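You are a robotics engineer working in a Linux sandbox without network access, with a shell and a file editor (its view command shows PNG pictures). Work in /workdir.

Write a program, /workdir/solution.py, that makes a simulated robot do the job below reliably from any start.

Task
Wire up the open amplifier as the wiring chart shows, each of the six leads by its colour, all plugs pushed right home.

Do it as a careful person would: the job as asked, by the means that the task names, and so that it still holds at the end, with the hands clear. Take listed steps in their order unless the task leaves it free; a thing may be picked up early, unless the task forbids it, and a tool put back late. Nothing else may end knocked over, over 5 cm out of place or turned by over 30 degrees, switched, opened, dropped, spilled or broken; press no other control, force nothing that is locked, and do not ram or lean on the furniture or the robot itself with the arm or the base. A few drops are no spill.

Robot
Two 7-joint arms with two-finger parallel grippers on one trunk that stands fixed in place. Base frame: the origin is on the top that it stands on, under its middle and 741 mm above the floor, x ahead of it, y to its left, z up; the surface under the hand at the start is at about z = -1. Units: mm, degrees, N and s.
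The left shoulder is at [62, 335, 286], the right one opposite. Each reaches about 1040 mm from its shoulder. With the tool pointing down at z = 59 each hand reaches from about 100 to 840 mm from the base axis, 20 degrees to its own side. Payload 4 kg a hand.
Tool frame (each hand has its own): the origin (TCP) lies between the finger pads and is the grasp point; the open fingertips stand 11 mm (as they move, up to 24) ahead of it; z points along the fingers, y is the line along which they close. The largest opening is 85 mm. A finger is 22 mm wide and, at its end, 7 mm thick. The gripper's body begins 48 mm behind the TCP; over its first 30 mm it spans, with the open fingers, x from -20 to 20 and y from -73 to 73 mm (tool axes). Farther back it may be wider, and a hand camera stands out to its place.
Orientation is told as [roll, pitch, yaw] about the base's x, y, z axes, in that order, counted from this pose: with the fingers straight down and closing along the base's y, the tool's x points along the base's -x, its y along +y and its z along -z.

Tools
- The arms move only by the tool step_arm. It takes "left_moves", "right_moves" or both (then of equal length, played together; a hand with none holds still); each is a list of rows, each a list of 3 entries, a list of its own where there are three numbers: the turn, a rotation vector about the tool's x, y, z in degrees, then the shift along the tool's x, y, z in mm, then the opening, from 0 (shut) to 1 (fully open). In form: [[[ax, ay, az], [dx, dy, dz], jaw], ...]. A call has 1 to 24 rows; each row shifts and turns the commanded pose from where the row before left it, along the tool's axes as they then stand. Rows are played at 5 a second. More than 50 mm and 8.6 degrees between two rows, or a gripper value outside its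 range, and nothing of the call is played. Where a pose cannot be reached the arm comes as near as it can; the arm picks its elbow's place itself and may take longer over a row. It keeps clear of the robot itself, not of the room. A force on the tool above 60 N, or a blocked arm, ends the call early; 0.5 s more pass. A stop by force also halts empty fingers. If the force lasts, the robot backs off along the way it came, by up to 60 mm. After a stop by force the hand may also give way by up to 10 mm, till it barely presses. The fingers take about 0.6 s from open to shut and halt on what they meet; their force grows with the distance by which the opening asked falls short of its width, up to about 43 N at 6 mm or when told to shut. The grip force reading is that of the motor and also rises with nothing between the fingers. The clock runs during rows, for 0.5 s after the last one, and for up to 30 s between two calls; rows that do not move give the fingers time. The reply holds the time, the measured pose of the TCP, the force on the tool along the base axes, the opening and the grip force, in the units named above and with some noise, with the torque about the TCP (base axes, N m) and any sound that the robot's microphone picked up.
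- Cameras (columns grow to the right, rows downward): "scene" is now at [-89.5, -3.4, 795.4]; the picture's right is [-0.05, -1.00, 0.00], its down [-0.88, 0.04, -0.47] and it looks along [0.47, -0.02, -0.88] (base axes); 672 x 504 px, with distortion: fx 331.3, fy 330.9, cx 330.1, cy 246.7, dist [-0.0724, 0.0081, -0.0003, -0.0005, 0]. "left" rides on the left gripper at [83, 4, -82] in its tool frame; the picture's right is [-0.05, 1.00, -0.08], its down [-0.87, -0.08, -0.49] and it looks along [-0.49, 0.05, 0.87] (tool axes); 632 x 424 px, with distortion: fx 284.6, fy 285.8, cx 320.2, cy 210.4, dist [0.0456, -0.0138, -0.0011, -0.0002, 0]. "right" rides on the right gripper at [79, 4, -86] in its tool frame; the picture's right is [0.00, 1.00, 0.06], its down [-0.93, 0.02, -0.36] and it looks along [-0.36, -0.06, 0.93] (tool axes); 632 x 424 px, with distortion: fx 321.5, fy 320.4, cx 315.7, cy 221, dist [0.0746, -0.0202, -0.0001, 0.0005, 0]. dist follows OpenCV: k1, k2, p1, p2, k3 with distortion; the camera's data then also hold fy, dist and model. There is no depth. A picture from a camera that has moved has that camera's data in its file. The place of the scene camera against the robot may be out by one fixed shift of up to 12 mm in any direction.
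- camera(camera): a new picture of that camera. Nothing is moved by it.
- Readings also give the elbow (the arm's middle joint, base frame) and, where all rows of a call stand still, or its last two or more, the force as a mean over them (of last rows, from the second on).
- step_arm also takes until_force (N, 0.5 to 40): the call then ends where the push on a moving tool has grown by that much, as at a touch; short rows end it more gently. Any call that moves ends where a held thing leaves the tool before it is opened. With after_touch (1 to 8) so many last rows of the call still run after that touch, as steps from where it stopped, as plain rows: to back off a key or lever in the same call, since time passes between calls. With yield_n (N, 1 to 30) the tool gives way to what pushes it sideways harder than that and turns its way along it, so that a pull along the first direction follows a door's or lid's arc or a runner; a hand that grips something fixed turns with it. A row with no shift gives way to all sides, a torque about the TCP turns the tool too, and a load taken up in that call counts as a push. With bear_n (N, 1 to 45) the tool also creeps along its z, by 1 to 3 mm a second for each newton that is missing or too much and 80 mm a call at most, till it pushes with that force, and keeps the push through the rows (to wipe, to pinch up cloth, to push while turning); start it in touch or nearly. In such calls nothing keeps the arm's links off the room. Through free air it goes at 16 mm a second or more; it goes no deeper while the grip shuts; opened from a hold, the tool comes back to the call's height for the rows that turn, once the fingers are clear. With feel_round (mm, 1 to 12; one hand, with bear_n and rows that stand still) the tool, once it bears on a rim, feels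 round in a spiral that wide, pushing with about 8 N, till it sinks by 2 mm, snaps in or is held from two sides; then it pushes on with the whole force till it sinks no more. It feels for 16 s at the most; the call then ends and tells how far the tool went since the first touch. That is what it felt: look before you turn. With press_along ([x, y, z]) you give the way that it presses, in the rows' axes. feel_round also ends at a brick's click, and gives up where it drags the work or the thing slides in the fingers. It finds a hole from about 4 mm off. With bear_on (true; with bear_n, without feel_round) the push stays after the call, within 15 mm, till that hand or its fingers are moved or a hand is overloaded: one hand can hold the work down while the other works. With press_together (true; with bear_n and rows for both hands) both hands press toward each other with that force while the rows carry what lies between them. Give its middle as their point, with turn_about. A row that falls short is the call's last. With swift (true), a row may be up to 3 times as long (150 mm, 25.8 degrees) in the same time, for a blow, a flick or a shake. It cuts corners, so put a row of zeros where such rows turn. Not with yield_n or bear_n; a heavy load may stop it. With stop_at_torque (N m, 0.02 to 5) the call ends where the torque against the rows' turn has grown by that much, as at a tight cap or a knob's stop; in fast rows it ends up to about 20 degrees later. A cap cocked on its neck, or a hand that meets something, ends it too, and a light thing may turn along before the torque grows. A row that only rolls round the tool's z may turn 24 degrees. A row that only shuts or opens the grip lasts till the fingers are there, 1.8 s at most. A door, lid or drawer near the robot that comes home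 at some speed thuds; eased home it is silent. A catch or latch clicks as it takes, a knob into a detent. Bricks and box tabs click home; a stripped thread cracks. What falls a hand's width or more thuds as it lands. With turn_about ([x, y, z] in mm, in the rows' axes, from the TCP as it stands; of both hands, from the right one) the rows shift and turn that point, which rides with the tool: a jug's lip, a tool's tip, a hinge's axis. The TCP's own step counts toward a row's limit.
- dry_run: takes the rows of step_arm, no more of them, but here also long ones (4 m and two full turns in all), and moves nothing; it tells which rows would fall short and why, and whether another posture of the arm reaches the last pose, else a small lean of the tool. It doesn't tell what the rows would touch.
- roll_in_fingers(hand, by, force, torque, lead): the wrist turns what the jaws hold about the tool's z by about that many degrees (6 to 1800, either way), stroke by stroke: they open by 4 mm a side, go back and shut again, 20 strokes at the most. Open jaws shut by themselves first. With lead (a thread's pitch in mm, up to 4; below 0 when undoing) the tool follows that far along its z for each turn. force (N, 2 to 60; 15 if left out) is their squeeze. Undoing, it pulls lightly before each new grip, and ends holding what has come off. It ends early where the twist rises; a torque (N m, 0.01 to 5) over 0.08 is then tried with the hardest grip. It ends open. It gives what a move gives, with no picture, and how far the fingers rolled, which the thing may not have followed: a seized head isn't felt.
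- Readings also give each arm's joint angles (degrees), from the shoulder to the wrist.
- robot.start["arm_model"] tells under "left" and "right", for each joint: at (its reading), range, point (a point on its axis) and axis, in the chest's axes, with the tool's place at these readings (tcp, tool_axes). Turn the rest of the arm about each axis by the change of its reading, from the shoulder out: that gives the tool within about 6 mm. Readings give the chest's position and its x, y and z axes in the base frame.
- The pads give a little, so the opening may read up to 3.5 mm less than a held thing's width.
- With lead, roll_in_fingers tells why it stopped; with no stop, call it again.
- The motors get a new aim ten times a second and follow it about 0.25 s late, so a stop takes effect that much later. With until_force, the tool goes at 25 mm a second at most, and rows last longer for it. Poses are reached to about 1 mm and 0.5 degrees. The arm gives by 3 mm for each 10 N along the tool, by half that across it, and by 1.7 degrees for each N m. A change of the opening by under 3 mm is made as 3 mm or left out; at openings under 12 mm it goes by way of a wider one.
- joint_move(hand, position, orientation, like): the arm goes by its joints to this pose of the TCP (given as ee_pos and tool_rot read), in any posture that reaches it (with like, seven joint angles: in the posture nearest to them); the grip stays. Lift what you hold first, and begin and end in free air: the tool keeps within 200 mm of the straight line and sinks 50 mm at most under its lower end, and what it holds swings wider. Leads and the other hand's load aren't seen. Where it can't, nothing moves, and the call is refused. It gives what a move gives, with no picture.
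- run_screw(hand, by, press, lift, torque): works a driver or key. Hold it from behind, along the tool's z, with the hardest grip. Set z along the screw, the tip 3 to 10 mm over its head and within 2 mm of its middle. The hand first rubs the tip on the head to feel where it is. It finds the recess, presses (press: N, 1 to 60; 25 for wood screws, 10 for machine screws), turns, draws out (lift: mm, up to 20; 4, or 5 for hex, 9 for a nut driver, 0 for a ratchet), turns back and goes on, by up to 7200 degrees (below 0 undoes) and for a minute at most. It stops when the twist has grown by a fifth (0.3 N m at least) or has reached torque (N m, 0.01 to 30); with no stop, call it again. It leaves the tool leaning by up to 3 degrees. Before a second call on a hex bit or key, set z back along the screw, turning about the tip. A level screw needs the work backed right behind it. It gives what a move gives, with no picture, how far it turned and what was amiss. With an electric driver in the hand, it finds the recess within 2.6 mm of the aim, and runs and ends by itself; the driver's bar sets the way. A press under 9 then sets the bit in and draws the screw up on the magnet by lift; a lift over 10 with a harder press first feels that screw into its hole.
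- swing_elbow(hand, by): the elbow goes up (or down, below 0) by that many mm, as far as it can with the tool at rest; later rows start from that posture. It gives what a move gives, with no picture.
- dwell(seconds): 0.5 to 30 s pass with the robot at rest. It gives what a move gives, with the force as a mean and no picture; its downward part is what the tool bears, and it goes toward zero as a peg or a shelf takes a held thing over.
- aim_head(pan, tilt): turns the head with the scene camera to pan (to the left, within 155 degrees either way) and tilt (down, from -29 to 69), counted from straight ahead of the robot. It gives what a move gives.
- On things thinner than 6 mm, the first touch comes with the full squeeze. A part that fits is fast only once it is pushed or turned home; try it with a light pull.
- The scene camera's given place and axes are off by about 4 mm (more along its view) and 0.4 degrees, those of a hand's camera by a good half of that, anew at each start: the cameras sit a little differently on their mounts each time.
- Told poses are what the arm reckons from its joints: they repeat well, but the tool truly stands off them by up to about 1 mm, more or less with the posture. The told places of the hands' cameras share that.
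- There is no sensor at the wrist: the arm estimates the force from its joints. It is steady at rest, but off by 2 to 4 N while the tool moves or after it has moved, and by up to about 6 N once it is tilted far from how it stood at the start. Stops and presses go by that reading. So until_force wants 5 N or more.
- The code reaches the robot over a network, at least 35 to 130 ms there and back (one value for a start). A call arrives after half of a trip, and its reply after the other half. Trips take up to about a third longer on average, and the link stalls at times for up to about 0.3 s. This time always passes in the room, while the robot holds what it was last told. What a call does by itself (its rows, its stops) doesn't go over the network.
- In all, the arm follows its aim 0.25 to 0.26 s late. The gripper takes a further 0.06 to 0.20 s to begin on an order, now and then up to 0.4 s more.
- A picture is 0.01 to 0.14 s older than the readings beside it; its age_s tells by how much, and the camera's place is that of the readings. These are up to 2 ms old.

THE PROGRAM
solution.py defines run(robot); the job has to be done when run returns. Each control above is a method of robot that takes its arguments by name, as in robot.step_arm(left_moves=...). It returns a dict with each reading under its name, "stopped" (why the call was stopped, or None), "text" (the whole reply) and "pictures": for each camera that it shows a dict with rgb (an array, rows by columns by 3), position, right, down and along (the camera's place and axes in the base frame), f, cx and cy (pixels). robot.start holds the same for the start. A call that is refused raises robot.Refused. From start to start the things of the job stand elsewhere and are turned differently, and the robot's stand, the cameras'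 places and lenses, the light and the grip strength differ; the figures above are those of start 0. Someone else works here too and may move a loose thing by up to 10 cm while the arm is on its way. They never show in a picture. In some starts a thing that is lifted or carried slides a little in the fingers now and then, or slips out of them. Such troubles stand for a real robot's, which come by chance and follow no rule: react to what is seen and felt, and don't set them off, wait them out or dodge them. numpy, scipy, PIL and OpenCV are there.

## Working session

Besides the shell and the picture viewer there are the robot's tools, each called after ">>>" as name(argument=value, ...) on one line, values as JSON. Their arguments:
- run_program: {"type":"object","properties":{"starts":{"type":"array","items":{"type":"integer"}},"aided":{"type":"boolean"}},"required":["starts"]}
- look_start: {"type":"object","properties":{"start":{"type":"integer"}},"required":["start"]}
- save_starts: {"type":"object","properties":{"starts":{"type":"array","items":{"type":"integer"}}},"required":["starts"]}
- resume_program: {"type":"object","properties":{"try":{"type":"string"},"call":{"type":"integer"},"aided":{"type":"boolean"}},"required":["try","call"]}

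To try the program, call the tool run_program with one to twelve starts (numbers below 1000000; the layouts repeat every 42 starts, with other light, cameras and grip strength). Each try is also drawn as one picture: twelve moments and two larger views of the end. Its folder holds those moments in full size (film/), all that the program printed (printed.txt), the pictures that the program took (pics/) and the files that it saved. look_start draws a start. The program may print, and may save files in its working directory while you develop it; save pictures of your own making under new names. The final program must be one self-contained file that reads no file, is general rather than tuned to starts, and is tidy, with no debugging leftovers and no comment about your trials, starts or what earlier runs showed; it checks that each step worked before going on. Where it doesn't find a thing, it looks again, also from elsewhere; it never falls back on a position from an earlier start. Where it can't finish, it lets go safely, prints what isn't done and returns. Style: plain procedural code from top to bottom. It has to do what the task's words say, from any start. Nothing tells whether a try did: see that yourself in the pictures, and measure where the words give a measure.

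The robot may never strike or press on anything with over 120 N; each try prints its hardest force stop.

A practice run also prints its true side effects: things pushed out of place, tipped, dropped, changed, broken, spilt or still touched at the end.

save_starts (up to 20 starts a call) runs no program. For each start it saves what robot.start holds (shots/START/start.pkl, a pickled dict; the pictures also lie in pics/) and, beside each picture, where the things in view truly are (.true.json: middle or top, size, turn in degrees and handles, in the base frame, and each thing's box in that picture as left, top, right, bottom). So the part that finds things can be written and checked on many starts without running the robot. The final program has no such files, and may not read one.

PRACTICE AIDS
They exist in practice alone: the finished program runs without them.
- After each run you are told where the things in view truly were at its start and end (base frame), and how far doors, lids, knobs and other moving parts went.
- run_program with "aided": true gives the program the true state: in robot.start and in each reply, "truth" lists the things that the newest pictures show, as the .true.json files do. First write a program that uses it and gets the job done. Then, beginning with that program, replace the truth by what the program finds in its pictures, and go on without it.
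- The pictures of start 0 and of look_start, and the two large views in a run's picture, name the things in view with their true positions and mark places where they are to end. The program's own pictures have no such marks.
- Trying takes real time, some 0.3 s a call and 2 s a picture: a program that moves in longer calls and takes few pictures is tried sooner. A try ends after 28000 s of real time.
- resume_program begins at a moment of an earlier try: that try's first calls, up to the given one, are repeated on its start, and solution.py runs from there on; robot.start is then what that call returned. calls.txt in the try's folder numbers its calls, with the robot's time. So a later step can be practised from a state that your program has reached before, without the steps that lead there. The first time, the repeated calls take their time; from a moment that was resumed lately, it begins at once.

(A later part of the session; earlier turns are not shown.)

```bash
cd /workdir && cat src/40_plan.py
```

```text
# ---------------------------------------------------------------- choosing grips and places

LEANS = np.array([35.0, 40.0, 45.0, 50.0, 55.0])
SIDES = np.radians(np.arange(0, 360, 10))
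WAYS = np.radians(np.arange(0, 360, 12))
LANDING_DISTANCES = (180.0, 210.0, 240.0)
# The first plug of a lead comes in this high over the sockets: low enough to leave the other one trailing far out.
TOW_HEIGHT = 42.0
# Nearer to the robot than this, the mast and the arms' bases leave a hand little room.
ROOMY_FROM = 160.0
# How far behind its face a plug is held: to be plugged in, to be moved, and by its cord.
GRIP_BACK, BODY_BACK, CORD_BACK = 19.3, 12.5, 39.0


def opening(back=GRIP_BACK, play=4.5):
    return 2 * ((CORD_RADIUS if back == CORD_BACK else PLUG_RADIUS) * W.scale + play)


def on_bench(xy):
    return at_height(xy, resting_height(0.0))


def open_sockets(colour):
    return [socket for socket in W.wiring[colour] if socket not in W.seated]


def anchor_of(colour):
    """The socket that a half-done lead hangs on, or None."""
    return next((socket for socket in W.wiring[colour] if socket in W.seated), None)


def loose_plugs(colour):
    anchor = anchor_of(colour)
    plugs = [plug for plug in W.plugs if plug.colour == colour
             and (anchor is None or norm(plug.face - socket_top(anchor)) < CORD_LENGTH + 60)]
    return sorted(plugs, key=lambda plug: -plug.score)[:len(open_sockets(colour))]


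def crowding(hand, plug, p, R, gap):
    """The cost of the other plugs and cords that lie where the fingers come down."""
    tips = np.vstack([hand_points(hand, gap)[0], box_points((-11, 11), (-gap / 2, gap / 2), (14, FINGERTIP), 3)])
    tips = p[:, None] + tips @ np.swapaxes(R, 1, 2)
    low = tips[..., 2] < W.bench + 13
    ground = W.ground[cells(tips)]
    cost = 20 * (low & (ground > 0) & (ground != ground_code(plug.colour))).sum(1) / np.maximum(low.sum(1), 1)
    for near in (near for colour in TINTS for near in loose_plugs(colour) if near is not plug):
        ends = (near.face - np.array([[3], [PLUG_BODY - 1]]) * W.scale * near.axis)[:, :2]
        room = np.where(low, segment_distance(tips[..., :2], *ends), np.inf).min(1)
        cost += np.where(room > 4.5, np.maximum(8.5 - room, 0), np.inf)
    return cost


def rate_picks(hand, plug, back, leans, flips):
    """For ways to take hold of a plug: their postures, costs and the openings to come down with."""
    point = plug.face - back * W.scale * plug.axis
    p, R = pick_pose(point, plug.axis, leans, flips)
    q, cost = rate_poses(hand, p, R, opening(back))
    wide, narrow = crowding(hand, plug, p, R, opening(back)), crowding(hand, plug, p, R, opening(back, 2.5)) + 1
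    tried = sum(3.0 * (np.abs(leans - lean) < 8) + 2 for who, where, lean in W.tried_grips
                if who == hand and norm(where - point) < 6)
    return q, cost + np.minimum(wide, narrow) + tried, np.where(wide <= narrow, opening(back), opening(back, 2.5))


def seated_pose(socket, side, lean):
    return grip_pose(socket_top(socket) + GRIP_BACK * W.scale * UP, -UP, heading(side), lean)


def rate_insertions(hand, socket):
    """Postures and costs, by lean and side, of holding a plug in a socket."""
    leans, sides = grid(LEANS, SIDES).reshape(-1, 2).T
    q, cost = rate_poses(hand, *seated_pose(socket, sides, leans), opening())
    cost += sum(2.0 * (heading(sides) @ side > 0.9) for who, where, side in W.tried_sides if (who, where) == (hand, socket))
    return q.reshape(len(LEANS), -1, 7), cost.reshape(len(LEANS), -1)


def likely_lies(xy, yaws, tethered):
    """Middles and axes of plugs on the bench.  A cord that climbs over the case's wall holds its plug aslant."""
    tilt = tethered * np.clip((105 - off_case(xy)) / 150, 0, 0.45)
    return at_height(xy, resting_height(tilt)), np.cos(tilt)[:, None] * heading(yaws) - np.sin(tilt)[:, None] * UP


def rate_lies(middles, axes, onward):
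    """The cost of taking a plug from each of some places on the bench, given what follows for each hand and lean."""
    points = middles - (GRIP_BACK - BODY_BACK) * W.scale * axes
    least = np.full(len(points), np.inf)
    for hand in HANDS:
        for k in np.argsort(onward[hand]):
            todo = np.flatnonzero(least > onward[hand][k] + 0.3)
            if len(todo):
                cost = rate_poses(hand, *pick_pose(points[todo], axes[todo], LEANS[k]), opening())[1]
                least[todo] = np.minimum(least[todo], cost + onward[hand][k])
    return least


def ground_cost(colour, points):
    """How badly patches of points (the last axis but one) are taken up by other things."""
    ground = W.ground[cells(points)]
    blocked = ((W.heights[1][cells(points)] > 0) | (ground == FOREIGN)) & (off_case(points) > 14)
    return (15 * blocked + 30 * ((ground > 0) & (ground != ground_code(colour))) + (ground == UNSEEN)).mean(-1)


def rate_landings(colour, first, second):
    """The best places, counted from the first socket, to set down the lead's other plug, and their costs.
    From there its cord draws it in."""
    top = socket_top(first)
    ways, spans, twists = grid(WAYS, (140, 160, 180), (-0.3, 0.3)).reshape(-1, 3).T
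    W.seated[first] = colour
    update_heights()
    middles, axes = likely_lies(top + W.scale * spans[:, None] * heading(ways + twists / 2), ways + twists, True)
    lies = rate_lies(middles, axes, {hand: rate_insertions(hand, second)[1].min(1) for hand in HANDS})
    del W.seated[first]
    update_heights()

    def strip(start, end, half_width):
        return plug_points(top, heading(WAYS), grid(np.arange(start, end, 3),
                                                    np.arange(-half_width, half_width + 1, 3)).reshape(-1, 2))

    cost = ((np.minimum(lies, 12) + np.maximum(75 - off_case(middles), 0) / 12).reshape(len(WAYS), -1).mean(1)
            + ground_cost(colour, strip(110, 220, 36)) + 8 * (W.loops[cells(strip(10, 130, 9))] > 0).mean(1)
            + sum(3.0 * (heading(WAYS) @ unit(way) > 0.9) for where, way in W.tried_landings if where == first))
    cost = np.concatenate([cost + ground_cost(colour, strip(170, far + 35, 45)) * (far - 135) / 140 + (240 - far) / 50
                           for far in LANDING_DISTANCES])
    best = np.argsort(cost)[:24]
    return W.scale * np.vstack([far * heading(WAYS) for far in LANDING_DISTANCES])[best], cost[best]


def rate_tows(hand, p, R, landings):
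    """The cost of the hand's way in from each landing to each pose at a socket."""
    cost = np.zeros((len(p), len(landings)))
    for share, rise in ((1.0, 240), (0.85, TOW_HEIGHT), (0.55, TOW_HEIGHT), (0.25, TOW_HEIGHT)):
        i, j = np.nonzero(np.isfinite(cost))
        on_way = p[i] + share * landings[j] + rise * UP
        tips, body, loops = hand_clearance(hand, on_way, R[i], opening(play=0))
        cost[i, j] += (0.3 * postures(hand, on_way, R[i])[1] - np.minimum(loops, 0) / 100
                       + np.where(np.minimum(tips, body) > 5, 0, np.inf))
    return cost


def deliveries(colour):
    """For each hand and lean, the ways to put a plug of this lead into a socket."""
    sockets, anchor = open_sockets(colour), anchor_of(colour)
    found = {hand: [[] for _ in LEANS] for hand in HANDS}
    for socket in sockets:
        landings, landing_cost = rate_landings(colour, socket, sum(sockets) - socket) if anchor is None else ([None], 0)
        for hand in HANDS:
            q, cost = rate_insertions(hand, socket)
            k, j = np.nonzero(np.isfinite(cost))
            p, R = seated_pose(socket, SIDES[j], LEANS[k])
            sides = heading(SIDES[j])
            if anchor is None:
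                extra = landing_cost + rate_tows(hand, p, R, landings) + 2.5 * np.maximum(sides @ unit(landings).T + 0.3, 0)
            else:
                extra = 3 * np.maximum(sides @ unit(socket_top(anchor) - socket_top(socket)), 0)[:, None]
            for i in np.flatnonzero(np.isfinite(extra.min(1))):
                found[hand][k[i]].append(SimpleNamespace(cost=cost[k[i], j[i]] + extra[i].min(), socket=socket, side=sides[i],
                                                         landing=landings[extra[i].argmin()], q=q[k[i], j[i]], R=R[i]))
    return found


def ranked(options, q):
    """The cost of the best delivery from a posture, and those that come close to it, the cheapest first.
    A plug whose lead is already plugged in should be turned little."""
    costs = [option.cost + np.abs(option.q - q).max() / (80 if option.landing is None else 160) for option in options]
    return min(costs), [options[i] for i in np.argsort(costs) if costs[i] < min(costs) + 4]


def cheapest(plans):
    return min(plans, key=lambda plan: plan.cost, default=None)


def best_pick(colour, options):
    """The cheapest grip with which a plug of this lead goes straight into a socket, or None."""
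    picks = []
    for plug in loose_plugs(colour):
        for hand in HANDS:
            q, cost, gap = rate_picks(hand, plug, GRIP_BACK, LEANS, 1.0)
            for k in np.flatnonzero(np.isfinite(cost)):
                if options[hand][k]:
                    least, onward = ranked(options[hand][k], q[k])
                    picks.append(SimpleNamespace(cost=cost[k] + least + 12 * max(1.65 - plug.score, 0), hand=hand, plug=plug,
                                                 back=GRIP_BACK, lean=LEANS[k], flip=1.0, q=q[k], gap=gap[k], onward=onward))
    return cheapest(picks)


def best_pull(colour):
    """The cheapest grip with which the one seated plug of a lead is pulled out and delivered anew, or None."""
    socket, pulls = anchor_of(colour), []
    del W.seated[socket]
    update_heights()
    options = deliveries(colour)
    for hand in HANDS:
        q, cost = rate_insertions(hand, socket)
        for k, j in enumerate(cost.argmin(1)):
            if np.isfinite(cost[k, j]) and options[hand][k]:
                least, onward = ranked(options[hand][k], q[k, j])
                pulls.append(SimpleNamespace(cost=cost[k, j] + least, hand=hand, socket=socket, side=SIDES[j], lean=LEANS[k],
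                                             q=q[k, j], onward=onward))
    W.seated[socket] = colour
    update_heights()
    return cheapest(pulls)


def rate_new_lies(plug, options):
    """Places and axes near a plug to which it may be moved, with the cost of going on from there."""
    anchor = anchor_of(plug.colour)
    yaws = np.radians(np.arange(0, 360, 20))
    xy = grid(np.arange(-275, 276, 25), np.arange(-275, 276, 25)).reshape(-1, 2)
    xy = plug.face[:2] + xy[norm(xy) <= 275]
    lane = np.linspace(middle_of(plug)[:2], xy, 40, axis=1)
    xy = xy[(W.heights[0][cells(lane[:, 6:])] < 30).all(1) & (W.ground[cells(xy)] >= BARE) & (off_case(xy) > 35)]
    middles, axes = likely_lies(np.repeat(xy, len(yaws), 0), np.tile(yaws, len(xy)), anchor is not None)
    cost = norm(middles - plug.face) / 150 + np.maximum(ROOMY_FROM - middles[:, 0], 0) / 25
    cost += ground_cost(plug.colour, plug_points(middles, axes, grid(range(-44, 32, 4), range(-24, 25, 4)).reshape(-1, 2)))
    for near in (near for near in loose_plugs(plug.colour) if near is not plug):
        cost += np.maximum(70 - norm(middles - middle_of(near)), 0) / 8
    if anchor is not None:
        span = (middles - 20 * axes - socket_top(anchor)) * [1, 1, 0]
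        bend = 1 - (unit(span) * unit(axes * [1, 1, 0])).sum(1)
        cost += np.where(27 + np.hypot(norm(span), 80) + 25 * bend < CORD_LENGTH * W.scale, bend, np.inf)
    onward = {hand: np.array([min((option.cost for option in by_lean), default=np.inf) for by_lean in options[hand]])
              for hand in HANDS}
    ok = cost < 8
    lies = np.full(len(middles), np.inf)
    lies[ok] = rate_lies(middles[ok], axes[ok], onward)
    capped = np.minimum(lies, lies.min(initial=99) + 8).reshape(-1, len(yaws))
    return middles, axes, cost + 0.5 * lies + 0.25 * (np.roll(capped, 1, 1) + np.roll(capped, -1, 1)).ravel()


def best_move(colour, options):
    """The cheapest way to lay a plug of this lead where it can be taken for its socket, or None."""
    moves = []
    leans, flips = grid((-45, -25, 0, 25, 45), (1, -1)).reshape(-1, 2).T
    for plug in loose_plugs(colour):
        middles, axes, onward = rate_new_lies(plug, options)
        best = [i for i in np.argsort(onward)[:150] if np.isfinite(onward[i])]
        for hand, back in ((hand, back) for hand in HANDS for back in (BODY_BACK, CORD_BACK) if best):
            q, cost, gap = rate_picks(hand, plug, back, leans, flips)
            for k in np.flatnonzero(np.isfinite(cost)):
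                p, R = pick_pose(middles[best] - (back - BODY_BACK) * W.scale * axes[best], axes[best], leans[k], flips[k])
                end_q, total = rate_poses(hand, p, R, opening())
                total += cost[k] + onward[best] + np.abs(end_q - q[k]).max(1) / 90 + 3 * (back == CORD_BACK)
                targets = [(p[i], R[i], end_q[i]) for i in np.argsort(total)[:5] if np.isfinite(total[i])]
                if targets:
                    moves.append(SimpleNamespace(cost=total.min(), hand=hand, plug=plug, back=back, lean=leans[k],
                                                 flip=flips[k], q=q[k], gap=gap[k], onward=targets))
    return cheapest(moves)
```

```bash
cd /workdir && sed -n 1,260p src_v2/50_job.py | sed -n 75,260p; cat dev/dbg.py; cat dev/mk.sh
```

```text
            arrived = follow(hand, poses, 25.0)
            W.last_seen[move.plug.colour] = measured_pose(hand)[0]
            return put_down(hand, end_p, end_R) if arrived else let_go(hand)
    let_go(hand)


def route_to_socket(here, option):
    """The stations of a plug's face from where it is to a point over its socket.

    The first plug of a lead goes so high that the other one hangs clear, and sets that one down on its way in.
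    """
    top = socket_top(option.socket)
    over = top + 10 * option.side + 62 * UP
    if option.landing is None:
        return ((here, 0), (here + 20 * UP, 0), (at_height(0.85 * here + 0.15 * top, top[2] + 65), 0.25),
                (at_height(0.5 * here + 0.5 * top, top[2] + 85), 0.85), (over, 1))
    hang = top + option.landing + 20 * option.side
    corners = []
    if off_case(np.linspace(here, hang, 30)[4:-4]).min() == 0 and off_case(here) > 0:
        corners = [from_amp((-CASE_HALF[0] - 45, np.clip(to_amp(end)[1], -CASE_HALF[1] - 30, CASE_HALF[1] + 30)), 0)
                   for end in (here, hang)]
    plan = at_height([here] + corners + [hang], 0.0)
    under = cells(np.linspace(plan[:-1], plan[1:], 30))
    plan[:, 2] = W.bench + 265 * W.scale + np.clip(np.maximum(W.heights[2][under], W.loops[under]).max(), 30, 110)
    gone = np.r_[0, np.cumsum(norm(np.diff(plan, axis=0)))]
    return ([(here, 0), (here + 40 * UP, 0)] + list(zip(plan, 0.3 + 0.5 * gone / gone[-1]))
            + [(at_height(hang, W.bench + 180 * W.scale), 0.9), (over + 70 * unit(option.landing) + 25 * UP, 1), (over, 1)])


def sight_socket(sightings, socket):
    """The top of a socket as the hand's camera has seen it from close by."""
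    def misses(x):
        return np.concatenate([x / 1.2] + [(hole_misses(view, holes, x) / [[0.35 if hole[0] == socket else 1.2]
                                                                           for hole in holes]).ravel()
                                           for view, holes in sightings if holes])

    return socket_top(socket) + least_squares(misses, np.zeros(3), loss="soft_l1", f_scale=2.0).x


def bear_down(hand, most, lowest):
    """Pushes down in small steps without wandering sideways, until a snap, a force or a height; then eases off."""
    start, idle = measured_pose(hand)[0], W.reading[hand + "_contact_force"][2]
    sent, snapped = np.zeros(3), False
    for _ in range(20):
        snapped = heard("snap")
        step = (start - measured_pose(hand)[0]) * [0.6, 0.6, 0] - 2.2 * UP
        sent += step
        if not shift(hand, step):
            return snapped or heard("snap")
        if snapped or measured_pose(hand)[0][2] < lowest or W.reading[hand + "_contact_force"][2] - idle > most:
            break
    shift(hand, 0.8 * (measured_pose(hand)[0] - start - sent))
    return heard("snap") or snapped


def press_shoulder(hand, top, R):
    """Pushes home a plug that stands in its socket, with the pads' corners on its back end, on both sides of the cord.
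    That gives more force than the grip does."""
    home = top + PLUG_BODY * W.scale * UP - R @ PAD_CORNER
    for toward in (0, 2, -2):
        set_gap(hand, opening())
        if not come_down(hand, home - toward * unit(R[:, 2] * [1, 1, 0]), R, (17, 13, 10)):
            return False
        set_gap(hand, 7.5)
        shift(hand, -16 * UP, 3.0, until_force=8)
        if measured_pose(hand)[0][2] < home[2] - 3.5:
            return False
        if bear_down(hand, 46, home[2] - 3.5):
            return True
    return False


def push_home(hand, socket, face, R):
    """Finds the hole with the pin and pushes the plug in until it has snapped."""
    pin = W.scale * (13 if socket in JACK_SOCKETS else 9)
    toward = unit(-R[:, 2] * [1, 1, 0])
    sightings = []
    for rise in (pin + 22, pin + 14):
        view = take(hand)
        sightings.append((view, find_holes(view, 7)))
        top = sight_socket(sightings, socket)
        if not come_down(hand, top - R @ face, R, (rise,)):
            return False
    if not any(holes for _, holes in sightings):
        return False
    heard("snap")
    for along, across in PROBES:
        aside = along * toward + across * R[:, 1]
        home = top + aside - R @ face
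        if not (come_down(hand, home, R, (pin + 8, pin + 4)) and holds(hand)):
            return False
        shift(hand, -(pin + 12) * UP, 2.5, until_force=13)
        if "snap" in W.sounds or measured_pose(hand)[0][2] < home[2] + pin - 3:
            if bear_down(hand, 19, home[2] - 2.5) or press_shoulder(hand, top + aside, R):
                return True
            set_gap(hand, opening())
            come_down(hand, home, R, (10, 4))
            set_gap(hand, 0.0)
            shift(hand, 30 * UP, 5.0)
            return False
        come_down(hand, home, R, (pin + 12,))
    return False


def deliver(hand, colour, face, options):
    """Takes a held plug to a socket, pushes it home and lets go.  Failing that, lays it back where it was."""
    p, R = measured_pose(hand)
    for option in options[:14]:
        poses = plan_carry(hand, face, route_to_socket(p + R @ face, option), option.q, option.R)
        if poses:
            break
        W.tried_sides.append((hand, option.socket, option.side))
    else:
        return put_down(hand, p, R)
    if follow(hand, poses, 30.0) and holds(hand) and push_home(hand, option.socket, face, option.R):
        W.seated[option.socket] = colour
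        update_heights()
        forget_lead(colour, socket_top(option.socket) + (0 if option.landing is None else 170 * unit(option.landing)))
        W.tried_landings += [] if option.landing is None else [(option.socket, option.landing)]
    elif holds(hand):
        W.tried_sides.append((hand, option.socket, option.side))
        reached = np.argmin([norm(on_way - measured_pose(hand)[0]) for on_way, _ in poses])
        if follow(hand, poses[reached::-1], 30.0):
            return put_down(hand, p, R)
    else:
        forget_lead(colour, measured_pose(hand)[0])
    let_go(hand)


def plug_in(pick):
    face = take_up(pick)
    if face is not None:
        deliver(pick.hand, pick.plug.colour, face, pick.onward)


def reach_seated(hand, socket, side, lean, q):
    """Brings the open fingers round a plug that stands in a socket."""
    p, R = seated_pose(socket, side, lean)
    set_gap(hand, opening())
    if not (rest(other(hand)) and travel(hand, q, (stand_off(p, R) + 30 * UP, R))):
        return None
    view = take(hand)
    top = sight_socket([(view, find_holes(view, 7))], socket)
    p += top - socket_top(socket)
    return top if follow(hand, [(p - 25 * R[:, 2] + 4 * UP, R)], 16.0) and follow(hand, [(p, R)], until_force=9) else None


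def replug(colour, pull):
    """Pulls out the one seated plug of a lead and delivers it anew, which lays the other plug on the bench again."""
    hand = pull.hand
    top = reach_seated(hand, pull.socket, pull.side, pull.lean, pull.q)
    if top is not None:
        set_gap(hand, 0.0)
        p, R = measured_pose(hand)
        if holds(hand) and shift(hand, 35 * UP, 3.0) and holds(hand):
            heard("pop")
            del W.seated[pull.socket]
            update_heights()
            return deliver(hand, colour, (top - p) @ R * [1, 0, 1], pull.onward)
    W.tried_sides.append((hand, pull.socket, heading(pull.side)))
    let_go(hand)


# ---------------------------------------------------------------- keeping track

# Places on the bench, in the amplifier's measure, from which the leads are looked for.
LOOKOUTS = (((60, -290), "right"), ((-130, -270), "right"), ((-210, -70), "right"),
            ((-210, 70), "left"), ((-130, 270), "left"), ((70, 290), "left"))


def working_hand():
    return max(HANDS, key=lambda hand: np.abs(joints(hand) - rest_posture(hand)).max())


def look_down(hand, point, distance):
    return go_and_look(hand, point, distance) or go_and_look(other(hand), point, distance)


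def search_amp():
    """Looks round for the amplifier with the head, the arms out of the way."""
    for hand in HANDS:
        rest(hand)
    for pan in (0, 25, -25):
        order(W.robot.aim_head, pan=pan, tilt=60)
        if spot_amp(take("scene")):
            return True


# ---- debug wrappers
import pickle,time,traceback
_out=open('log.txt','w');_t0=time.time();_log=[];_truth={}
np.set_printoptions(precision=1,suppress=True,linewidth=220)
def say(*a): print('%5.0f %4.0f'%(W.reading['time'],time.time()-_t0),*[round(float(x),2) if isinstance(x,(float,np.floating)) else x for x in a],file=_out,flush=True)
def wrap(name,after):
    f=globals()[name]
    def g(*a,**k):
        r=f(*a,**k);after(r,*a,**k);return r
    globals()[name]=g
class Counted:
    def __init__(s,r): s.r=r;s.n=0
    def __getattr__(s,k):
        f=getattr(s.r,k)
        if k in('start','Refused'): return f
        def g(**kw):
            s.n+=1
            try: r=f(**kw)
            except s.r.Refused as e: say('  REFUSED',k,e);raise
            if k=='dry_run' and 'fall short' in r['text']: say('  dry',r['text'][:170])
            elif k!='dry_run' and k!='camera' and (r['stopped'] and 'until_force' not in kw or 'out of reach' in r['text']): say('  STOP',k,r['stopped'] or r['text'][-200:])
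            if r.get('heard'): say('  heard',r['heard'])
            return r
        return g
def take(camera):
    r=W.robot.camera(camera=camera);pic=r['pictures'][camera]
    _log.append((camera,pic,{k:v for k,v in W.reading.items() if k not in('pictures','truth')},r.get('truth')))
    _truth['now']=r.get('truth') or [];_truth['n']=W.robot.n
    return as_view(camera,pic)
def tr(colour): return [(t['centre'],t.get('tilt')) for t in _truth.get('now',[]) if t['name']==colour+' plug']
def hd(a): return int(np.degrees(np.arctan2(a[1],a[0])))
def pl(p): return '%s h%d t%d s%.2f'%(middle_of(p).round(),hd(p.axis),-np.degrees(np.arcsin(p.axis[2])),p.score)
def now(c): return [(t['centre'],t.get('tilt')) for t in W.reading.get('truth',[]) if t['name']==c+' plug']
def near(p): return min(now(_truth['c']),key=lambda t:norm(t[0]-p),default=None)
wrap('study_bench',lambda r:say('study',r,W.amp_middle,np.degrees(W.amp_yaw),W.bench,'%.3f'%W.scale,[W.camera_fix[h][:3] for h in HANDS],{c:sum(p.colour==c for p in W.plugs) for c in TINTS}))
wrap('find_lead',lambda r,c,h:(_truth.update(c=c),say('find',c,r,'#%d'%(len(_log)-1),[pl(p) for p in loose_plugs(c)],tr(c))))
wrap('best_pick',lambda r,c,o:say('  pick',r and (r.hand,pl(r.plug),'lean %d gap %d cost %.1f onward %.1f sock %d'%(r.lean,r.gap,r.cost,r.onward[0].cost,r.onward[0].socket))))
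wrap('best_pull',lambda r,c:say('  PULL',r and (r.hand,r.socket,r.lean,r.cost)))
wrap('best_move',lambda r,c,o:say('  move',r and (r.hand,pl(r.plug),'back %d lean %d flip %d cost %.1f'%(r.back,r.lean,r.flip,r.cost),r.onward[0][0])))
wrap('refine_plug',lambda r,v,p,s=5:s==6 and say('    refine #%d'%(len(_log)-1),r and ((r.face-p.face)[:2],hd(r.axis)-hd(p.axis))))
def _tu(r,pick):
    h=pick.hand;p,R=measured_pose(h);_truth['tip']=tip_height(p,R);_truth['lean']=pick.lean
    say('  take_up',r if r is not None else 'FAILED','back',pick.back,'gap',W.reading[h+'_finger_gap'],W.reading[h+'_grasp_force'],'tip z',tip_height(p,R),near(p),'call',W.robot.n)
wrap('take_up',_tu)
wrap('travel',lambda r,h,*a:r or say('  travel failed',h))
wrap('go_and_look',lambda r,h,t,*a:r or say('  no view',h,t))
wrap('plan_carry',lambda r,*a:r or say('  no carry'))
wrap('route_to_socket',lambda r,here,o:say('  route sock',o.socket,'side',hd(o.side),'way',o.landing is not None and (hd(o.landing),int(norm(o.landing))),o.q.round(),'%.1f'%o.cost))
wrap('sight_socket',lambda r,ss,s:say('    sight #%d'%(len(_log)-1),r-socket_top(s),[x[0] for x in ss[-1][1]]) or _truth.update(top=r))
_ia=inspect_amp
def inspect_amp():
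    a=dict(W.seated);m=W.amp_middle;_ia()
    if a!=W.seated or m is not W.amp_middle: say('INSPECT #%d'%(len(_log)-1),set(a)-set(W.seated),W.amp_middle-m)
_ph=push_home
def rel(e,R): return np.array([e@unit(-R[:,2]*[1,1,0]),e@R[:,1],e[2]])
def push_home(hand,socket,face,R):
    _truth['face']=face;_truth['first']=None;_truth['k']=0;_truth['sh']=0;r=_ph(hand,socket,face,R);_truth.pop('face');t=near(socket_top(socket));f=_truth['first']
    say('  PUSH',socket,r,hand,'probes',_truth['k'],'shoulder',_truth['sh'],'lean',_truth['lean'],'tip',_truth['tip'],'err',f and t and (rel(np.array(f[0])-t[0],R),f[1],t[1]),'call',W.robot.n);return r
def _cd(r,h,p,R,rises):
    if 'face' in _truth and len(rises)==2 and _truth['first'] is None: _truth['first']=near(p)
wrap('come_down',_cd)
def where(h):
    p,R=measured_pose(h);return rel(p+R@_truth['face']-_truth['top'],R),W.reading[h+'_contact_force'][2],near(p)
def _sh(r,h,by,*a,**k):
    _truth['peak']=max(_truth.get('peak',0),W.reading[h+'_contact_force'][2])
    if 'face' in _truth and k:
        _truth['peak']=0;_truth['k' if k['until_force']>10 else 'sh']+=1;say('    probe',k.get('until_force'),*where(h))
wrap('shift',_sh)
wrap('bear_down',lambda r,h,m,l:'face' in _truth and say('    bear',m,r,'peak',_truth['peak'],*where(h)))
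_run=run
def run(robot):
    try: _run(Counted(robot));say('END',W.seated)
    except Exception: traceback.print_exc(file=_out);_out.flush();raise
    finally: pickle.dump((_log,{k:v for k,v in vars(W).items() if k not in('robot','heights','loops','reading','clutter','plugs')}),open('log.pkl','wb'))
cd /workdir; cat src/*.py dev/dbg.py > solution.py; python -m py_compile solution.py && date
```

```bash
cd /workdir && cat src/30_see.py
```

```text
# ---------------------------------------------------------------- pictures

# The middle of what a hand's camera sees past the fingers, in the tool's axes.
SIGHT = unit([-0.21, 0.0, 1.0])


def as_view(camera, told):
    view = SimpleNamespace(camera=camera, rgb=np.asarray(told["rgb"], np.float32), place=np.array(told["position"]),
                           axes=np.array([told["right"], told["down"], told["along"]]),
                           focal=np.array([told["f"], told.get("fy", told["f"])]),
                           centre=np.array([told["cx"], told["cy"]]), dist=told.get("dist", np.zeros(5)))
    view.free = np.ones(view.rgb.shape[:2], np.uint8)
    if camera in HANDS:
        p, R = measured_pose(camera)
        half = W.reading[camera + "_finger_gap"] / 2
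        tip = FINGERTIP - 12 * (2 * half / FULL_GAP) ** 2
        pad = box_points((-12, 12), (half - 0.5, half + 10), (tip - 38, tip + 1), 99)
        knuckle = box_points((-18, 18), (half + 2, half + 26), (tip - 56, tip - 40), 99)
        link = np.vstack([knuckle, box_points((-19, 19), (14, 58 + half / 2), (-62, -56), 99)])
        for part in (pad, np.vstack([pad[pad[:, 2] < 0], knuckle]), link):
            for way in (1, -1):
                outline = project(view, p + (part * [1, way, 1]) @ R.T)
                cv2.fillConvexPoly(view.free, cv2.convexHull(np.rint(outline).astype(np.int32)), 0)
    return view


def take(camera):
    return as_view(camera, W.robot.camera(camera=camera)["pictures"][camera])


def project(view, points):
    """Pixels of base-frame points, with what is known of the error in the camera's mounting taken out."""
    fix = W.camera_fix[view.camera]
    seen = ((points - view.place) @ view.axes.T - fix[:3]) @ Rotation.from_rotvec(fix[3:]).as_matrix()
    x, y = np.moveaxis(np.clip(seen[..., :2] / np.maximum(seen[..., 2:], 1e-3), -1.6, 1.6), -1, 0)
    k1, k2, p1, p2, k3 = view.dist
    r2 = x * x + y * y
    radial = 1 + r2 * (k1 + r2 * (k2 + r2 * k3))
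    return view.centre + view.focal * np.stack([x * radial + 2 * p1 * x * y + p2 * (r2 + 2 * x * x),
                                                y * radial + p1 * (r2 + 2 * y * y) + 2 * p2 * x * y], -1)


def sample(view, points):
    """The colours at a sheet of points, and which of the points are in the picture and not behind the fingers."""
    pixels = project(view, points).astype(np.float32)
    return (cv2.remap(view.rgb, pixels, None, cv2.INTER_LINEAR, borderMode=cv2.BORDER_REPLICATE),
            cv2.remap(view.free, pixels, None, cv2.INTER_NEAREST) > 0)


def in_sight(eye, points):
    """Whether nothing that is known to stand on the bench lies between low points and an eye."""
    ray = eye - points
    clear = np.ones(ray.shape[:-1], bool)
    for rise in (0, 12, 24, 32, 52, 100, 170, 260):
        on_ray = points + ray * np.minimum(rise / ray[..., 2:], 1)
        clear &= W.heights[0][cells(on_ray)] < on_ray[..., 2] - W.bench + (-4 if rise else 1)
    return clear


def go_and_look(hand, target, distance, sight=-UP, yaw=None):
    """A picture of a point, taken as nearly as may be along the given line of sight and with the given yaw."""
    g = grid(np.radians(np.arange(0, 360, 20)), (-0.5, -0.25, 0, 0.25, 0.5), (-0.5, -0.25, 0, 0.25, 0.5), (1, 1.25))
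    g = g.reshape(-1, 4)
    level = turn(UP, g[:, 0]) @ TOOL_DOWN
    along = unit(unit(sight) + at_height(g[:, 1:3], 0.0))
    spin = np.cross(level @ SIGHT, along)
    R = Rotation.from_rotvec(unit(spin) * np.arcsin(norm(spin))[:, None]).as_matrix() @ level
    eye = target - distance * g[:, 3:] * along
    p = eye - R @ W.camera_mount[hand]
    q, cost = postures(hand, p, R)
    tips, body, loops = hand_clearance(hand, p, R, FULL_GAP)
    cost += np.where((np.minimum(tips, body) > 35) & (loops > 10) & in_sight(eye, target), 0, np.inf)
    cost += 4 * norm(g[:, 1:3]) + 4 * g[:, 3] + np.abs(q - joints(hand)).max(-1) / 90
    if yaw is not None:
        cost -= 3 * np.cos(g[:, 0] - yaw)
    for i in np.argsort(cost)[:8]:
        if np.isfinite(cost[i]) and go_to(hand, p[i], R[i]):
            if W.gap[hand] < FULL_GAP:
                set_gap(hand, FULL_GAP)
            return take(hand)
    return None


# ---------------------------------------------------------------- the amplifier and its chart

def features(rgb):
    """Two colour differences and the local contrast: what stays the same under any light."""
    log = np.log(rgb.astype(np.float32) + 12)
    light = 0.6 * log.mean(-1)
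    return np.dstack([log[..., 0] - log[..., 1], log[..., 2] - log[..., 1], light - cv2.blur(light, (15, 15))])


def drawing(xy, as_chart):
    """How the amplifier, or its drawing on the chart, looks at nominal places."""
    rgb = np.full(xy.shape[:-1] + (3,), 240 if as_chart else 120, np.float32)
    if as_chart:
        rgb[in_box(xy, CASE_PARTS[0][0])] = 205
    for box, colour in BOARDS:
        rgb[in_box(xy, box)] = 0.45 * np.array(colour) + 125 if as_chart else colour
    if not as_chart:
        rgb[np.abs(xy[..., None, :] - SOCKETS).max(-1).min(-1) < 9] = (190, 190, 175)
    return features(cv2.GaussianBlur(rgb, (0, 0), 1.5))


def spot_amp(view):
    """Finds the amplifier roughly by the pattern of its boards."""
    xy = grid(np.arange(-40, 760, 3), np.arange(-600, 900, 3))
    seen = features(sample(view, at_height(xy, W.bench + 32))[0])
    patch = grid(np.arange(-180, 181, 3), np.arange(-180, 181, 3))
    finds = []
    for yaw in np.radians(np.arange(-45, 46, 3)):
        local = patch @ turn(UP, yaw)[:2, :2]
        mask = in_box(local, CASE_PARTS[0][0], -7).astype(np.float32)
        match = np.nan_to_num(cv2.matchTemplate(seen, drawing(local, False), cv2.TM_CCOEFF_NORMED, mask=mask),
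                              posinf=0, neginf=0)
        finds.append((match.max(), yaw, xy[np.unravel_index(match.argmax(), match.shape)] + 180))
    score, yaw, middle = max(finds, key=lambda find: find[0])
    if score > 0.55:
        W.amp_yaw, W.amp_middle = yaw, middle
    return score > 0.55


def find_holes(view, search, sockets=None):
    """The empty sockets that the picture shows near where they are expected: numbers, pixels and colours."""
    step = 0.4
    span = step * np.arange(-round((search + 7.2) / step), round((search + 7.2) / step) + 1)
    radius = norm(grid(np.arange(-18, 19), np.arange(-18, 19))) * step
    holes = []
    for socket in set(range(len(SOCKETS))) - set(W.seated) if sockets is None else sockets:
        rgb, free = sample(view, from_amp(SOCKETS[socket] + grid(span, span), SOCKET_HEIGHT))
        pattern = np.clip(radius - (2.3 if socket in JACK_SOCKETS else 3.25), -0.6, 0.6).astype(np.float32)
        match = cv2.matchTemplate(rgb.min(-1), pattern, cv2.TM_CCOEFF_NORMED)
        i, j = np.unravel_index(match.argmax(), match.shape)
        if match[i, j] < 0.8 or min(i, j) == 0 or max(i, j) == len(match) - 1 or not free[i:i + 37, j:j + 37].all():
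            continue
        fine = [(a - c) / (2 * (a + c - 2 * b)) for a, b, c in (match[i - 1:i + 2, j], match[i, j - 1:j + 2])]
        place = SOCKETS[socket] + span[[i + 18, j + 18]] + step * np.array(fine)
        holes.append((socket, project(view, from_amp(place, SOCKET_HEIGHT)),
                      np.median(rgb[i:i + 37, j:j + 37][radius > 5], 0)))
    return holes


def hole_misses(view, holes, offset):
    return project(view, socket_top([hole[0] for hole in holes]) + offset) - [hole[1] for hole in holes]


def fit_amp(sightings, calibrate):
    """Fits the amplifier's place to the holes seen in pictures.

    With calibrate, also its size, the bench's height and the errors in the mounting of the hands' cameras.
    """
    before = np.r_[W.amp_middle, 150 * W.amp_yaw, W.bench]
    spread = np.array([2.0, 2.0, 3.5, 0.004, 0.004, 0.004])

    def misses(x):
        W.amp_middle, W.amp_yaw = x[:2], x[2] / 150
        if calibrate:
            W.bench, W.scale = x[3], 1 + 0.06 * x[4]
            W.camera_fix.update(zip(HANDS, x[5:17].reshape(2, 6) * spread))
        return np.vstack([hole_misses(*seen, 0.5 * offset) for seen, offset in zip(sightings, x[17:].reshape(-1, 3))])

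    fit = least_squares(lambda x: np.r_[misses(x).ravel() / 0.15, (x[:4] - before) / 20, x[4:]],
                        np.r_[before, np.zeros(13 + 3 * len(sightings))], loss="soft_l1", f_scale=2.0)
    return np.median(norm(misses(fit.x)))


def chart_points(xy, chart):
    slope = np.sin(chart.lean) * heading(chart.yaw) + np.cos(chart.lean) * UP
    return at_height(chart.foot, W.bench) + chart.scale * ((xy[..., :1] - CHART_SHEET[0]) * slope
                                                           + xy[..., 1:] * heading(chart.yaw + np.pi / 2))


def spot_chart(view):
    """Finds how the chart stands behind the amplifier."""
    xy = grid(np.arange(-99, 106, 3), np.arange(-168, 169, 3))

    def plain(image):
        return unit((image - image.mean((0, 1))).ravel())

    def chart_of(x):
        return SimpleNamespace(foot=x[:2], yaw=x[2] / 200, scale=x[3] / 150, lean=x[4] / 200)

    def misses(x, blur):
        rgb = sample(view, chart_points(xy, chart_of(x)))[0]
        return np.r_[plain(features(cv2.GaussianBlur(rgb, (0, 0), blur))) - wanted, (x[3:] - (183, 105)) / 400]

    wanted = plain(drawing(xy, True))
    guesses = grid(W.amp_middle[0] + np.arange(90, 290, 20), W.amp_middle[1] + np.arange(-120, 121, 24),
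                   [0], [183], [105]).reshape(-1, 5)
    fits = []
    for x in sorted(guesses, key=lambda x: norm(misses(x, 4)))[:3]:
        for blur in (3, 1.5):
            x = least_squares(lambda y: misses(y - 1000, blur), x + 1000, diff_step=1e-3, max_nfev=25).x - 1000
        fits.append((1 - norm(misses(x, 1.5)) ** 2 / 2, chart_of(x)))
    return max(fits, key=lambda fit: fit[0])


def read_chart(view, chart):
    """The two sockets of each colour, by the dots on the chart; None if any of them is in doubt."""
    rgb, free = sample(view, chart_points(SOCKETS[:, None] + grid((-2, 0, 2), (-2, 0, 2)).reshape(-1, 2), chart))
    unlike = norm(tint(view, np.median(rgb, 1))[:, None] - np.repeat(list(TINTS.values()), 2, 0))
    sockets, slots = linear_sum_assignment(unlike)
    if not free.all() or (unlike[sockets, slots] > unlike.min(1) + 0.03).any():
        return None
    return {colour: tuple(sockets[slots // 2 == k].tolist()) for k, colour in enumerate(TINTS)}


# ---------------------------------------------------------------- the leads

TINTS = {"white": (-0.01, -0.01), "yellow": (0.195, 0.24), "red": (0.44, 0.02), "green": (-0.2, 0.2),
         "blue": (-0.24, -0.23), "purple": (0.005, -0.195)}
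BENCH_TINT = np.array([-0.045, 0.012])
# What a cell of the ground map holds; the leads' colours count up from 1.
UNSEEN, FOREIGN, BARE = -2, -1, 0


def ground_code(colour):
    return 1 + list(TINTS).index(colour)


def tint(view, rgb):
    """Colours without their brightness, against the cream of the sockets."""
    balanced = rgb / W.white[view.camera] + 1
    return balanced @ np.array([[1, 0], [-0.5, 0.866], [-0.5, -0.866]]) / balanced.sum(-1, keepdims=True)


def likeness(view, rgb, free, colour, step):
    """For each point of a sheet, from 0 to 1, whether it has a lead's colour."""
    if colour == "white":
        light = (rgb / W.white[view.camera]).min(-1)
        filled = np.where(free, light, np.median(light[free]) if free.any() else 0)
        around = cv2.medianBlur(np.clip(filled, 1, 255).astype(np.uint8), 2 * int(30 / step) + 1)
        strength = (light / around - 1) / 0.7
        astray = norm(tint(view, rgb) - TINTS[colour]) / 0.055
    else:
        seen, wanted = tint(view, rgb) - BENCH_TINT, TINTS[colour] - BENCH_TINT
        strength = seen @ wanted / (wanted @ wanted)
        astray = norm(seen - strength[..., None] * wanted) / (0.035 + 0.12 * norm(seen))
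    return (np.clip((strength - 0.25) / 0.4, 0, 1) * np.clip((1.4 - astray) / 0.4, 0, 1) * free).astype(np.float32)


def paler_than_bench(view, rgb, free, points):
    """From 0 to 1, whether points lack the green of the bench behind them, as a white plug does even in the shade."""
    ray = points - view.place
    free = free & (W.heights[1][cells(view.place + ray * (W.bench - view.place[2]) / ray[..., 2:])] == 0)
    tints, light = tint(view, cv2.GaussianBlur(rgb, (0, 0), 1)), rgb.mean(-1)
    green = free & (norm(tints - BENCH_TINT) < np.minimum(norm(tints - TINTS["white"]), 0.04))
    if green.sum() < 500:
        return np.zeros(free.shape)
    bench = np.median(tints[green], 0)
    wanted = TINTS["white"] - bench
    pale = np.clip(((tints - bench) @ wanted / (wanted @ wanted) - 0.4) / 0.4, 0, 1)
    return pale * (free & (norm(tints - TINTS["white"]) < 0.05) & (light > 0.5 * np.median(light[green])))


def plug_points(face, axis, places):
    """Points given as (along the axis from the face, to the left) on plugs that lie flat."""
    return face[..., None, :] + W.scale * (places[:, :1] * axis[..., None, :]
                                           + places[:, 1:] * np.cross(UP, axis)[..., None, :])


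def find_plugs(colour, share, corner):
    """The plugs in a top view with one point to the millimetre: a body with a sleeve and a cord at one end."""
    thick = cv2.filter2D(share, -1, disc(4) / disc(4).sum())
    near_cord = cv2.dilate(share, disc(3))
    parts = ((share, (-22, -17, -12, -7, -3), (-4.5, 0, 4.5), 1.0), (share, (-27, -29, -31), (-1.5, 1.5), 0.5),
             (near_cord, (-36, -40, -44), (0,), 0.3), (share, (-22, -17, -12, -7, -3), (-9, 9), -0.7),
             (share, (3, 5), (-5.5, 5.5), -0.4), (share, (-29, -32), (-6.5, 6.5), -0.3), (share, (5, 16), (0,), -0.2))
    middles = 2 * np.argwhere(thick[::2, ::2] > 0.75)
    if not 0 < len(middles) < 4000:
        return []
    axis = heading(np.radians(np.arange(0, 360, 7.5)))
    face = at_height(middles, 0.0)[:, None] + PLUG_BODY / 2 * W.scale * axis
    means = []
    for image, along, across, _ in parts:
        points = plug_points(face, axis, grid(along, across).reshape(-1, 2))
        means.append(ndimage.map_coordinates(image, [points[..., 0], points[..., 1]], order=1).mean(-1))
    score = sum(mean * part[3] for mean, part in zip(means, parts)) * (means[0] > 0.7) * (means[1] > 0.4)
    plugs = []
    while score.max() > 1.15:
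        i, j = np.unravel_index(score.argmax(), score.shape)
        plugs.append(SimpleNamespace(colour=colour, face=corner + face[i, j], axis=axis[j], score=score[i, j]))
        score[segment_distance(middles, face[i, j, :2], (face[i, j] - 30 * axis[j])[:2]) < 9] = 0
    return plugs


def opened(mask, radius):
    """What is left of a mask where a disc of so many cells' radius fits into it."""
    return cv2.morphologyEx(mask.astype(np.uint8), cv2.MORPH_OPEN, disc(radius)) > 0


def survey(view):
    """Enters what a picture shows of the bench in the maps and in the list of loose plugs."""
    low, high = cells(view.place - 340), cells(view.place + 340)
    window = np.s_[low[0]:high[0], low[1]:high[1]]
    level = W.bench + PLUG_RADIUS * W.scale
    coarse = at_height(MAP_XY[window], level)
    seen = sample(view, coarse)[1] & (unit(view.place - coarse)[..., 2] > 0.64) & (off_case(coarse) < 330)
    seen &= in_sight(view.place, coarse) | W.clutter[window]
    if not seen.any():
        return
    fine = coarse[0, 0] + at_height(grid(*(np.arange(2 * size) for size in seen.shape)), 0.0)
    rgb, free = sample(view, fine)
    free &= np.kron(ndimage.binary_dilation(seen, iterations=2), np.ones((2, 2), bool))
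    tints = tint(view, cv2.blur(rgb, (5, 5))[::2, ::2])
    bench = np.median(np.vstack([tints[seen & (norm(tints - BENCH_TINT) < 0.035)], BENCH_TINT]), 0)
    off_bench = cv2.medianBlur(norm(tints - bench).astype(np.float32), 5)
    wide = opened(ndimage.binary_fill_holes(opened(off_bench > 0.03, 2) & (W.heights[0][window] == 0) | W.clutter[window]
                                            & (off_bench > 0.03)), 8)
    wide = cv2.dilate(wide.astype(np.uint8), disc(3)) > 0
    ground = np.where(off_bench < 0.03, BARE, FOREIGN)
    plugs = []
    for colour in TINTS:
        share = likeness(view, rgb, free, colour, 1.0)
        pieces, _ = ndimage.label(share > 0.3, np.ones((3, 3)))
        ground[((np.bincount(pieces.ravel()) > 40)[pieces] & (pieces > 0))[::2, ::2] & ~wide] = ground_code(colour)
        for plug in find_plugs(colour, share, coarse[0, 0]):
            distance = norm(coarse - plug.face + 12 * plug.axis)
            if plug.score > 1.68 or (not wide[distance < 8].any() and (off_bench[distance < 35] < 0.03).mean() > 0.3):
                plugs.append(plug)
    W.ground[window][seen] = ground[seen]
    gaudy = ndimage.binary_fill_holes(opened(wide & (off_bench > 0.13), 2))
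    for plug in plugs:
        gaudy &= norm(coarse - middle_of(plug)) > 32
    W.clutter[window][seen] = (gaudy & (off_case(coarse) > 60))[seen]
    whole = np.zeros_like(W.clutter)
    whole[window] = ndimage.binary_erosion(seen, iterations=3)
    kept = [old for old in W.plugs if not whole[cells([old.face, old.face - 35 * old.axis])].all()
            and all(norm(old.face - new.face) > 9 for new in plugs)]
    for plug in plugs:
        plug.view = view
    W.plugs = kept + plugs


def middle_of(plug):
    return plug.face - PLUG_BODY / 2 * W.scale * plug.axis


def sight_plug(view, plug, search):
    """Fits a plug's outline to a picture.  Gives the eye, the ray to the plug's middle and the normal of the plane
    in which its axis is seen, or None if the picture shows no such plug there."""
    ray = unit(middle_of(plug) - view.place)
    left = unit(np.cross(plug.axis, ray))
    slant = abs(ray @ plug.axis) / norm(np.cross(ray, plug.axis))
    places = grid(np.arange(-40, 36, 0.5), np.arange(-32, 32, 0.5))
    points = middle_of(plug) + W.scale * places @ [plug.axis, left]
    rgb, free = sample(view, points)
    used = free & in_box(places, (-20, 16, -9, 9), search)
    if slant > 1.5 or used.sum() < 1500:
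        return None
    share = likeness(view, rgb, free, plug.colour, 0.5)
    if plug.colour == "white":
        share = np.maximum(share, paler_than_bench(view, rgb, free, points))
    share, places = share[used], places[used]

    def outline(x, every=1):
        along, across = ((places[::every] - x[:2]) @ turn(UP, x[2] / 20)[:2, :2]).T
        bulge = slant * np.sqrt(np.maximum(PLUG_RADIUS ** 2 - across ** 2, 0))
        body = np.maximum(np.abs(across) - PLUG_RADIUS, np.abs(along) - PLUG_BODY / 2 - bulge)
        tail = np.abs(across) - np.interp(-along - PLUG_BODY / 2, (0, PLUG_SLEEVE, 9, 12, 14), (4, 2.8, 1.5, 1.5, -2))
        return 1 / (1 + np.exp(np.minimum(body, np.maximum(tail, along)) / 0.45))

    guesses = grid(range(-6, 7, 3), np.linspace(-search, search, 7), np.linspace(-search, search, 5)).reshape(-1, 3)
    guess = min(guesses, key=lambda x: norm(outline(x, 3) - share[::3]) ** 2 + 0.3 * x @ x)
    x = least_squares(lambda x: outline(x) - share, guess + 0.1, loss="soft_l1", f_scale=0.3).x
    if outline(x).sum() < 1330 or outline(x) @ share < 0.6 * outline(x).sum():
        return None
    ray = unit(middle_of(plug) + W.scale * x[:2] @ [plug.axis, left] - view.place)
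    return view.place, ray, unit(np.cross(heading(x[2] / 20)[:2] @ [plug.axis, left], ray))


def refine_plug(views, plug, search=5):
    """A plug as some pictures show it, or None.  Its tilt and height are kept where the pictures don't tell them."""
    sights = [sight for sight in (sight_plug(view, plug, search) for view in views) if sight]
    if not sights:
        return None
    eyes, rays, normals = map(np.array, zip(*sights))
    before = np.r_[middle_of(plug), np.arctan2(plug.axis[1], plug.axis[0]), np.arcsin(plug.axis[2])]

    def axis_of(x):
        return np.cos(x[4]) * heading(x[3]) + np.sin(x[4]) * UP

    x = least_squares(lambda x: np.r_[np.cross(rays, x[:3] - eyes).ravel(), 50 * normals @ axis_of(x),
                                      (x - before) * (0, 0, 0.08, 0, 3)], before).x
    return SimpleNamespace(colour=plug.colour, face=x[:3] + PLUG_BODY / 2 * W.scale * axis_of(x), axis=axis_of(x),
                           score=plug.score, view=plug.view, parallax=norm(normals[:, None] - normals).max())


def resting_height(tilt):
    """How high the middle of a plug is while its front edge is on the bench."""
    return W.bench + W.scale * (PLUG_BODY / 2 * np.abs(np.sin(tilt)) + PLUG_RADIUS * np.cos(tilt))


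def measure_plug(hand, plug, views):
    """Looks at a plug from its sides, since its cord may hold it aslant.  Adds new pictures to the given ones."""
    left = unit(np.cross(UP, plug.axis))
    left *= np.sign(left @ (views[0].place - plug.face)) or 1
    found = None
    for sight in (None, 0.8 * left - UP, -0.8 * left - UP):
        if sight is not None:
            views += filter(None, [go_and_look(hand, middle_of(plug), 210, sight)])
        found = refine_plug(views, plug, 11)
        found = found and refine_plug(views, found)
        if found and found.parallax > 0.45:
            break
    if not found or found.parallax < 0.25:
        return found and refine_plug(views[:1], plug)
    middle, tilt = middle_of(found), np.arcsin(found.axis[2])
    if -0.05 < tilt < 0.1:
        found.axis, tilt = unit(found.axis * [1, 1, 0]), 0.0
    if middle[2] < resting_height(tilt) + 8 or not tilt:
        middle[2] = resting_height(tilt)
    found.face = middle + PLUG_BODY / 2 * W.scale * found.axis
    return found
```

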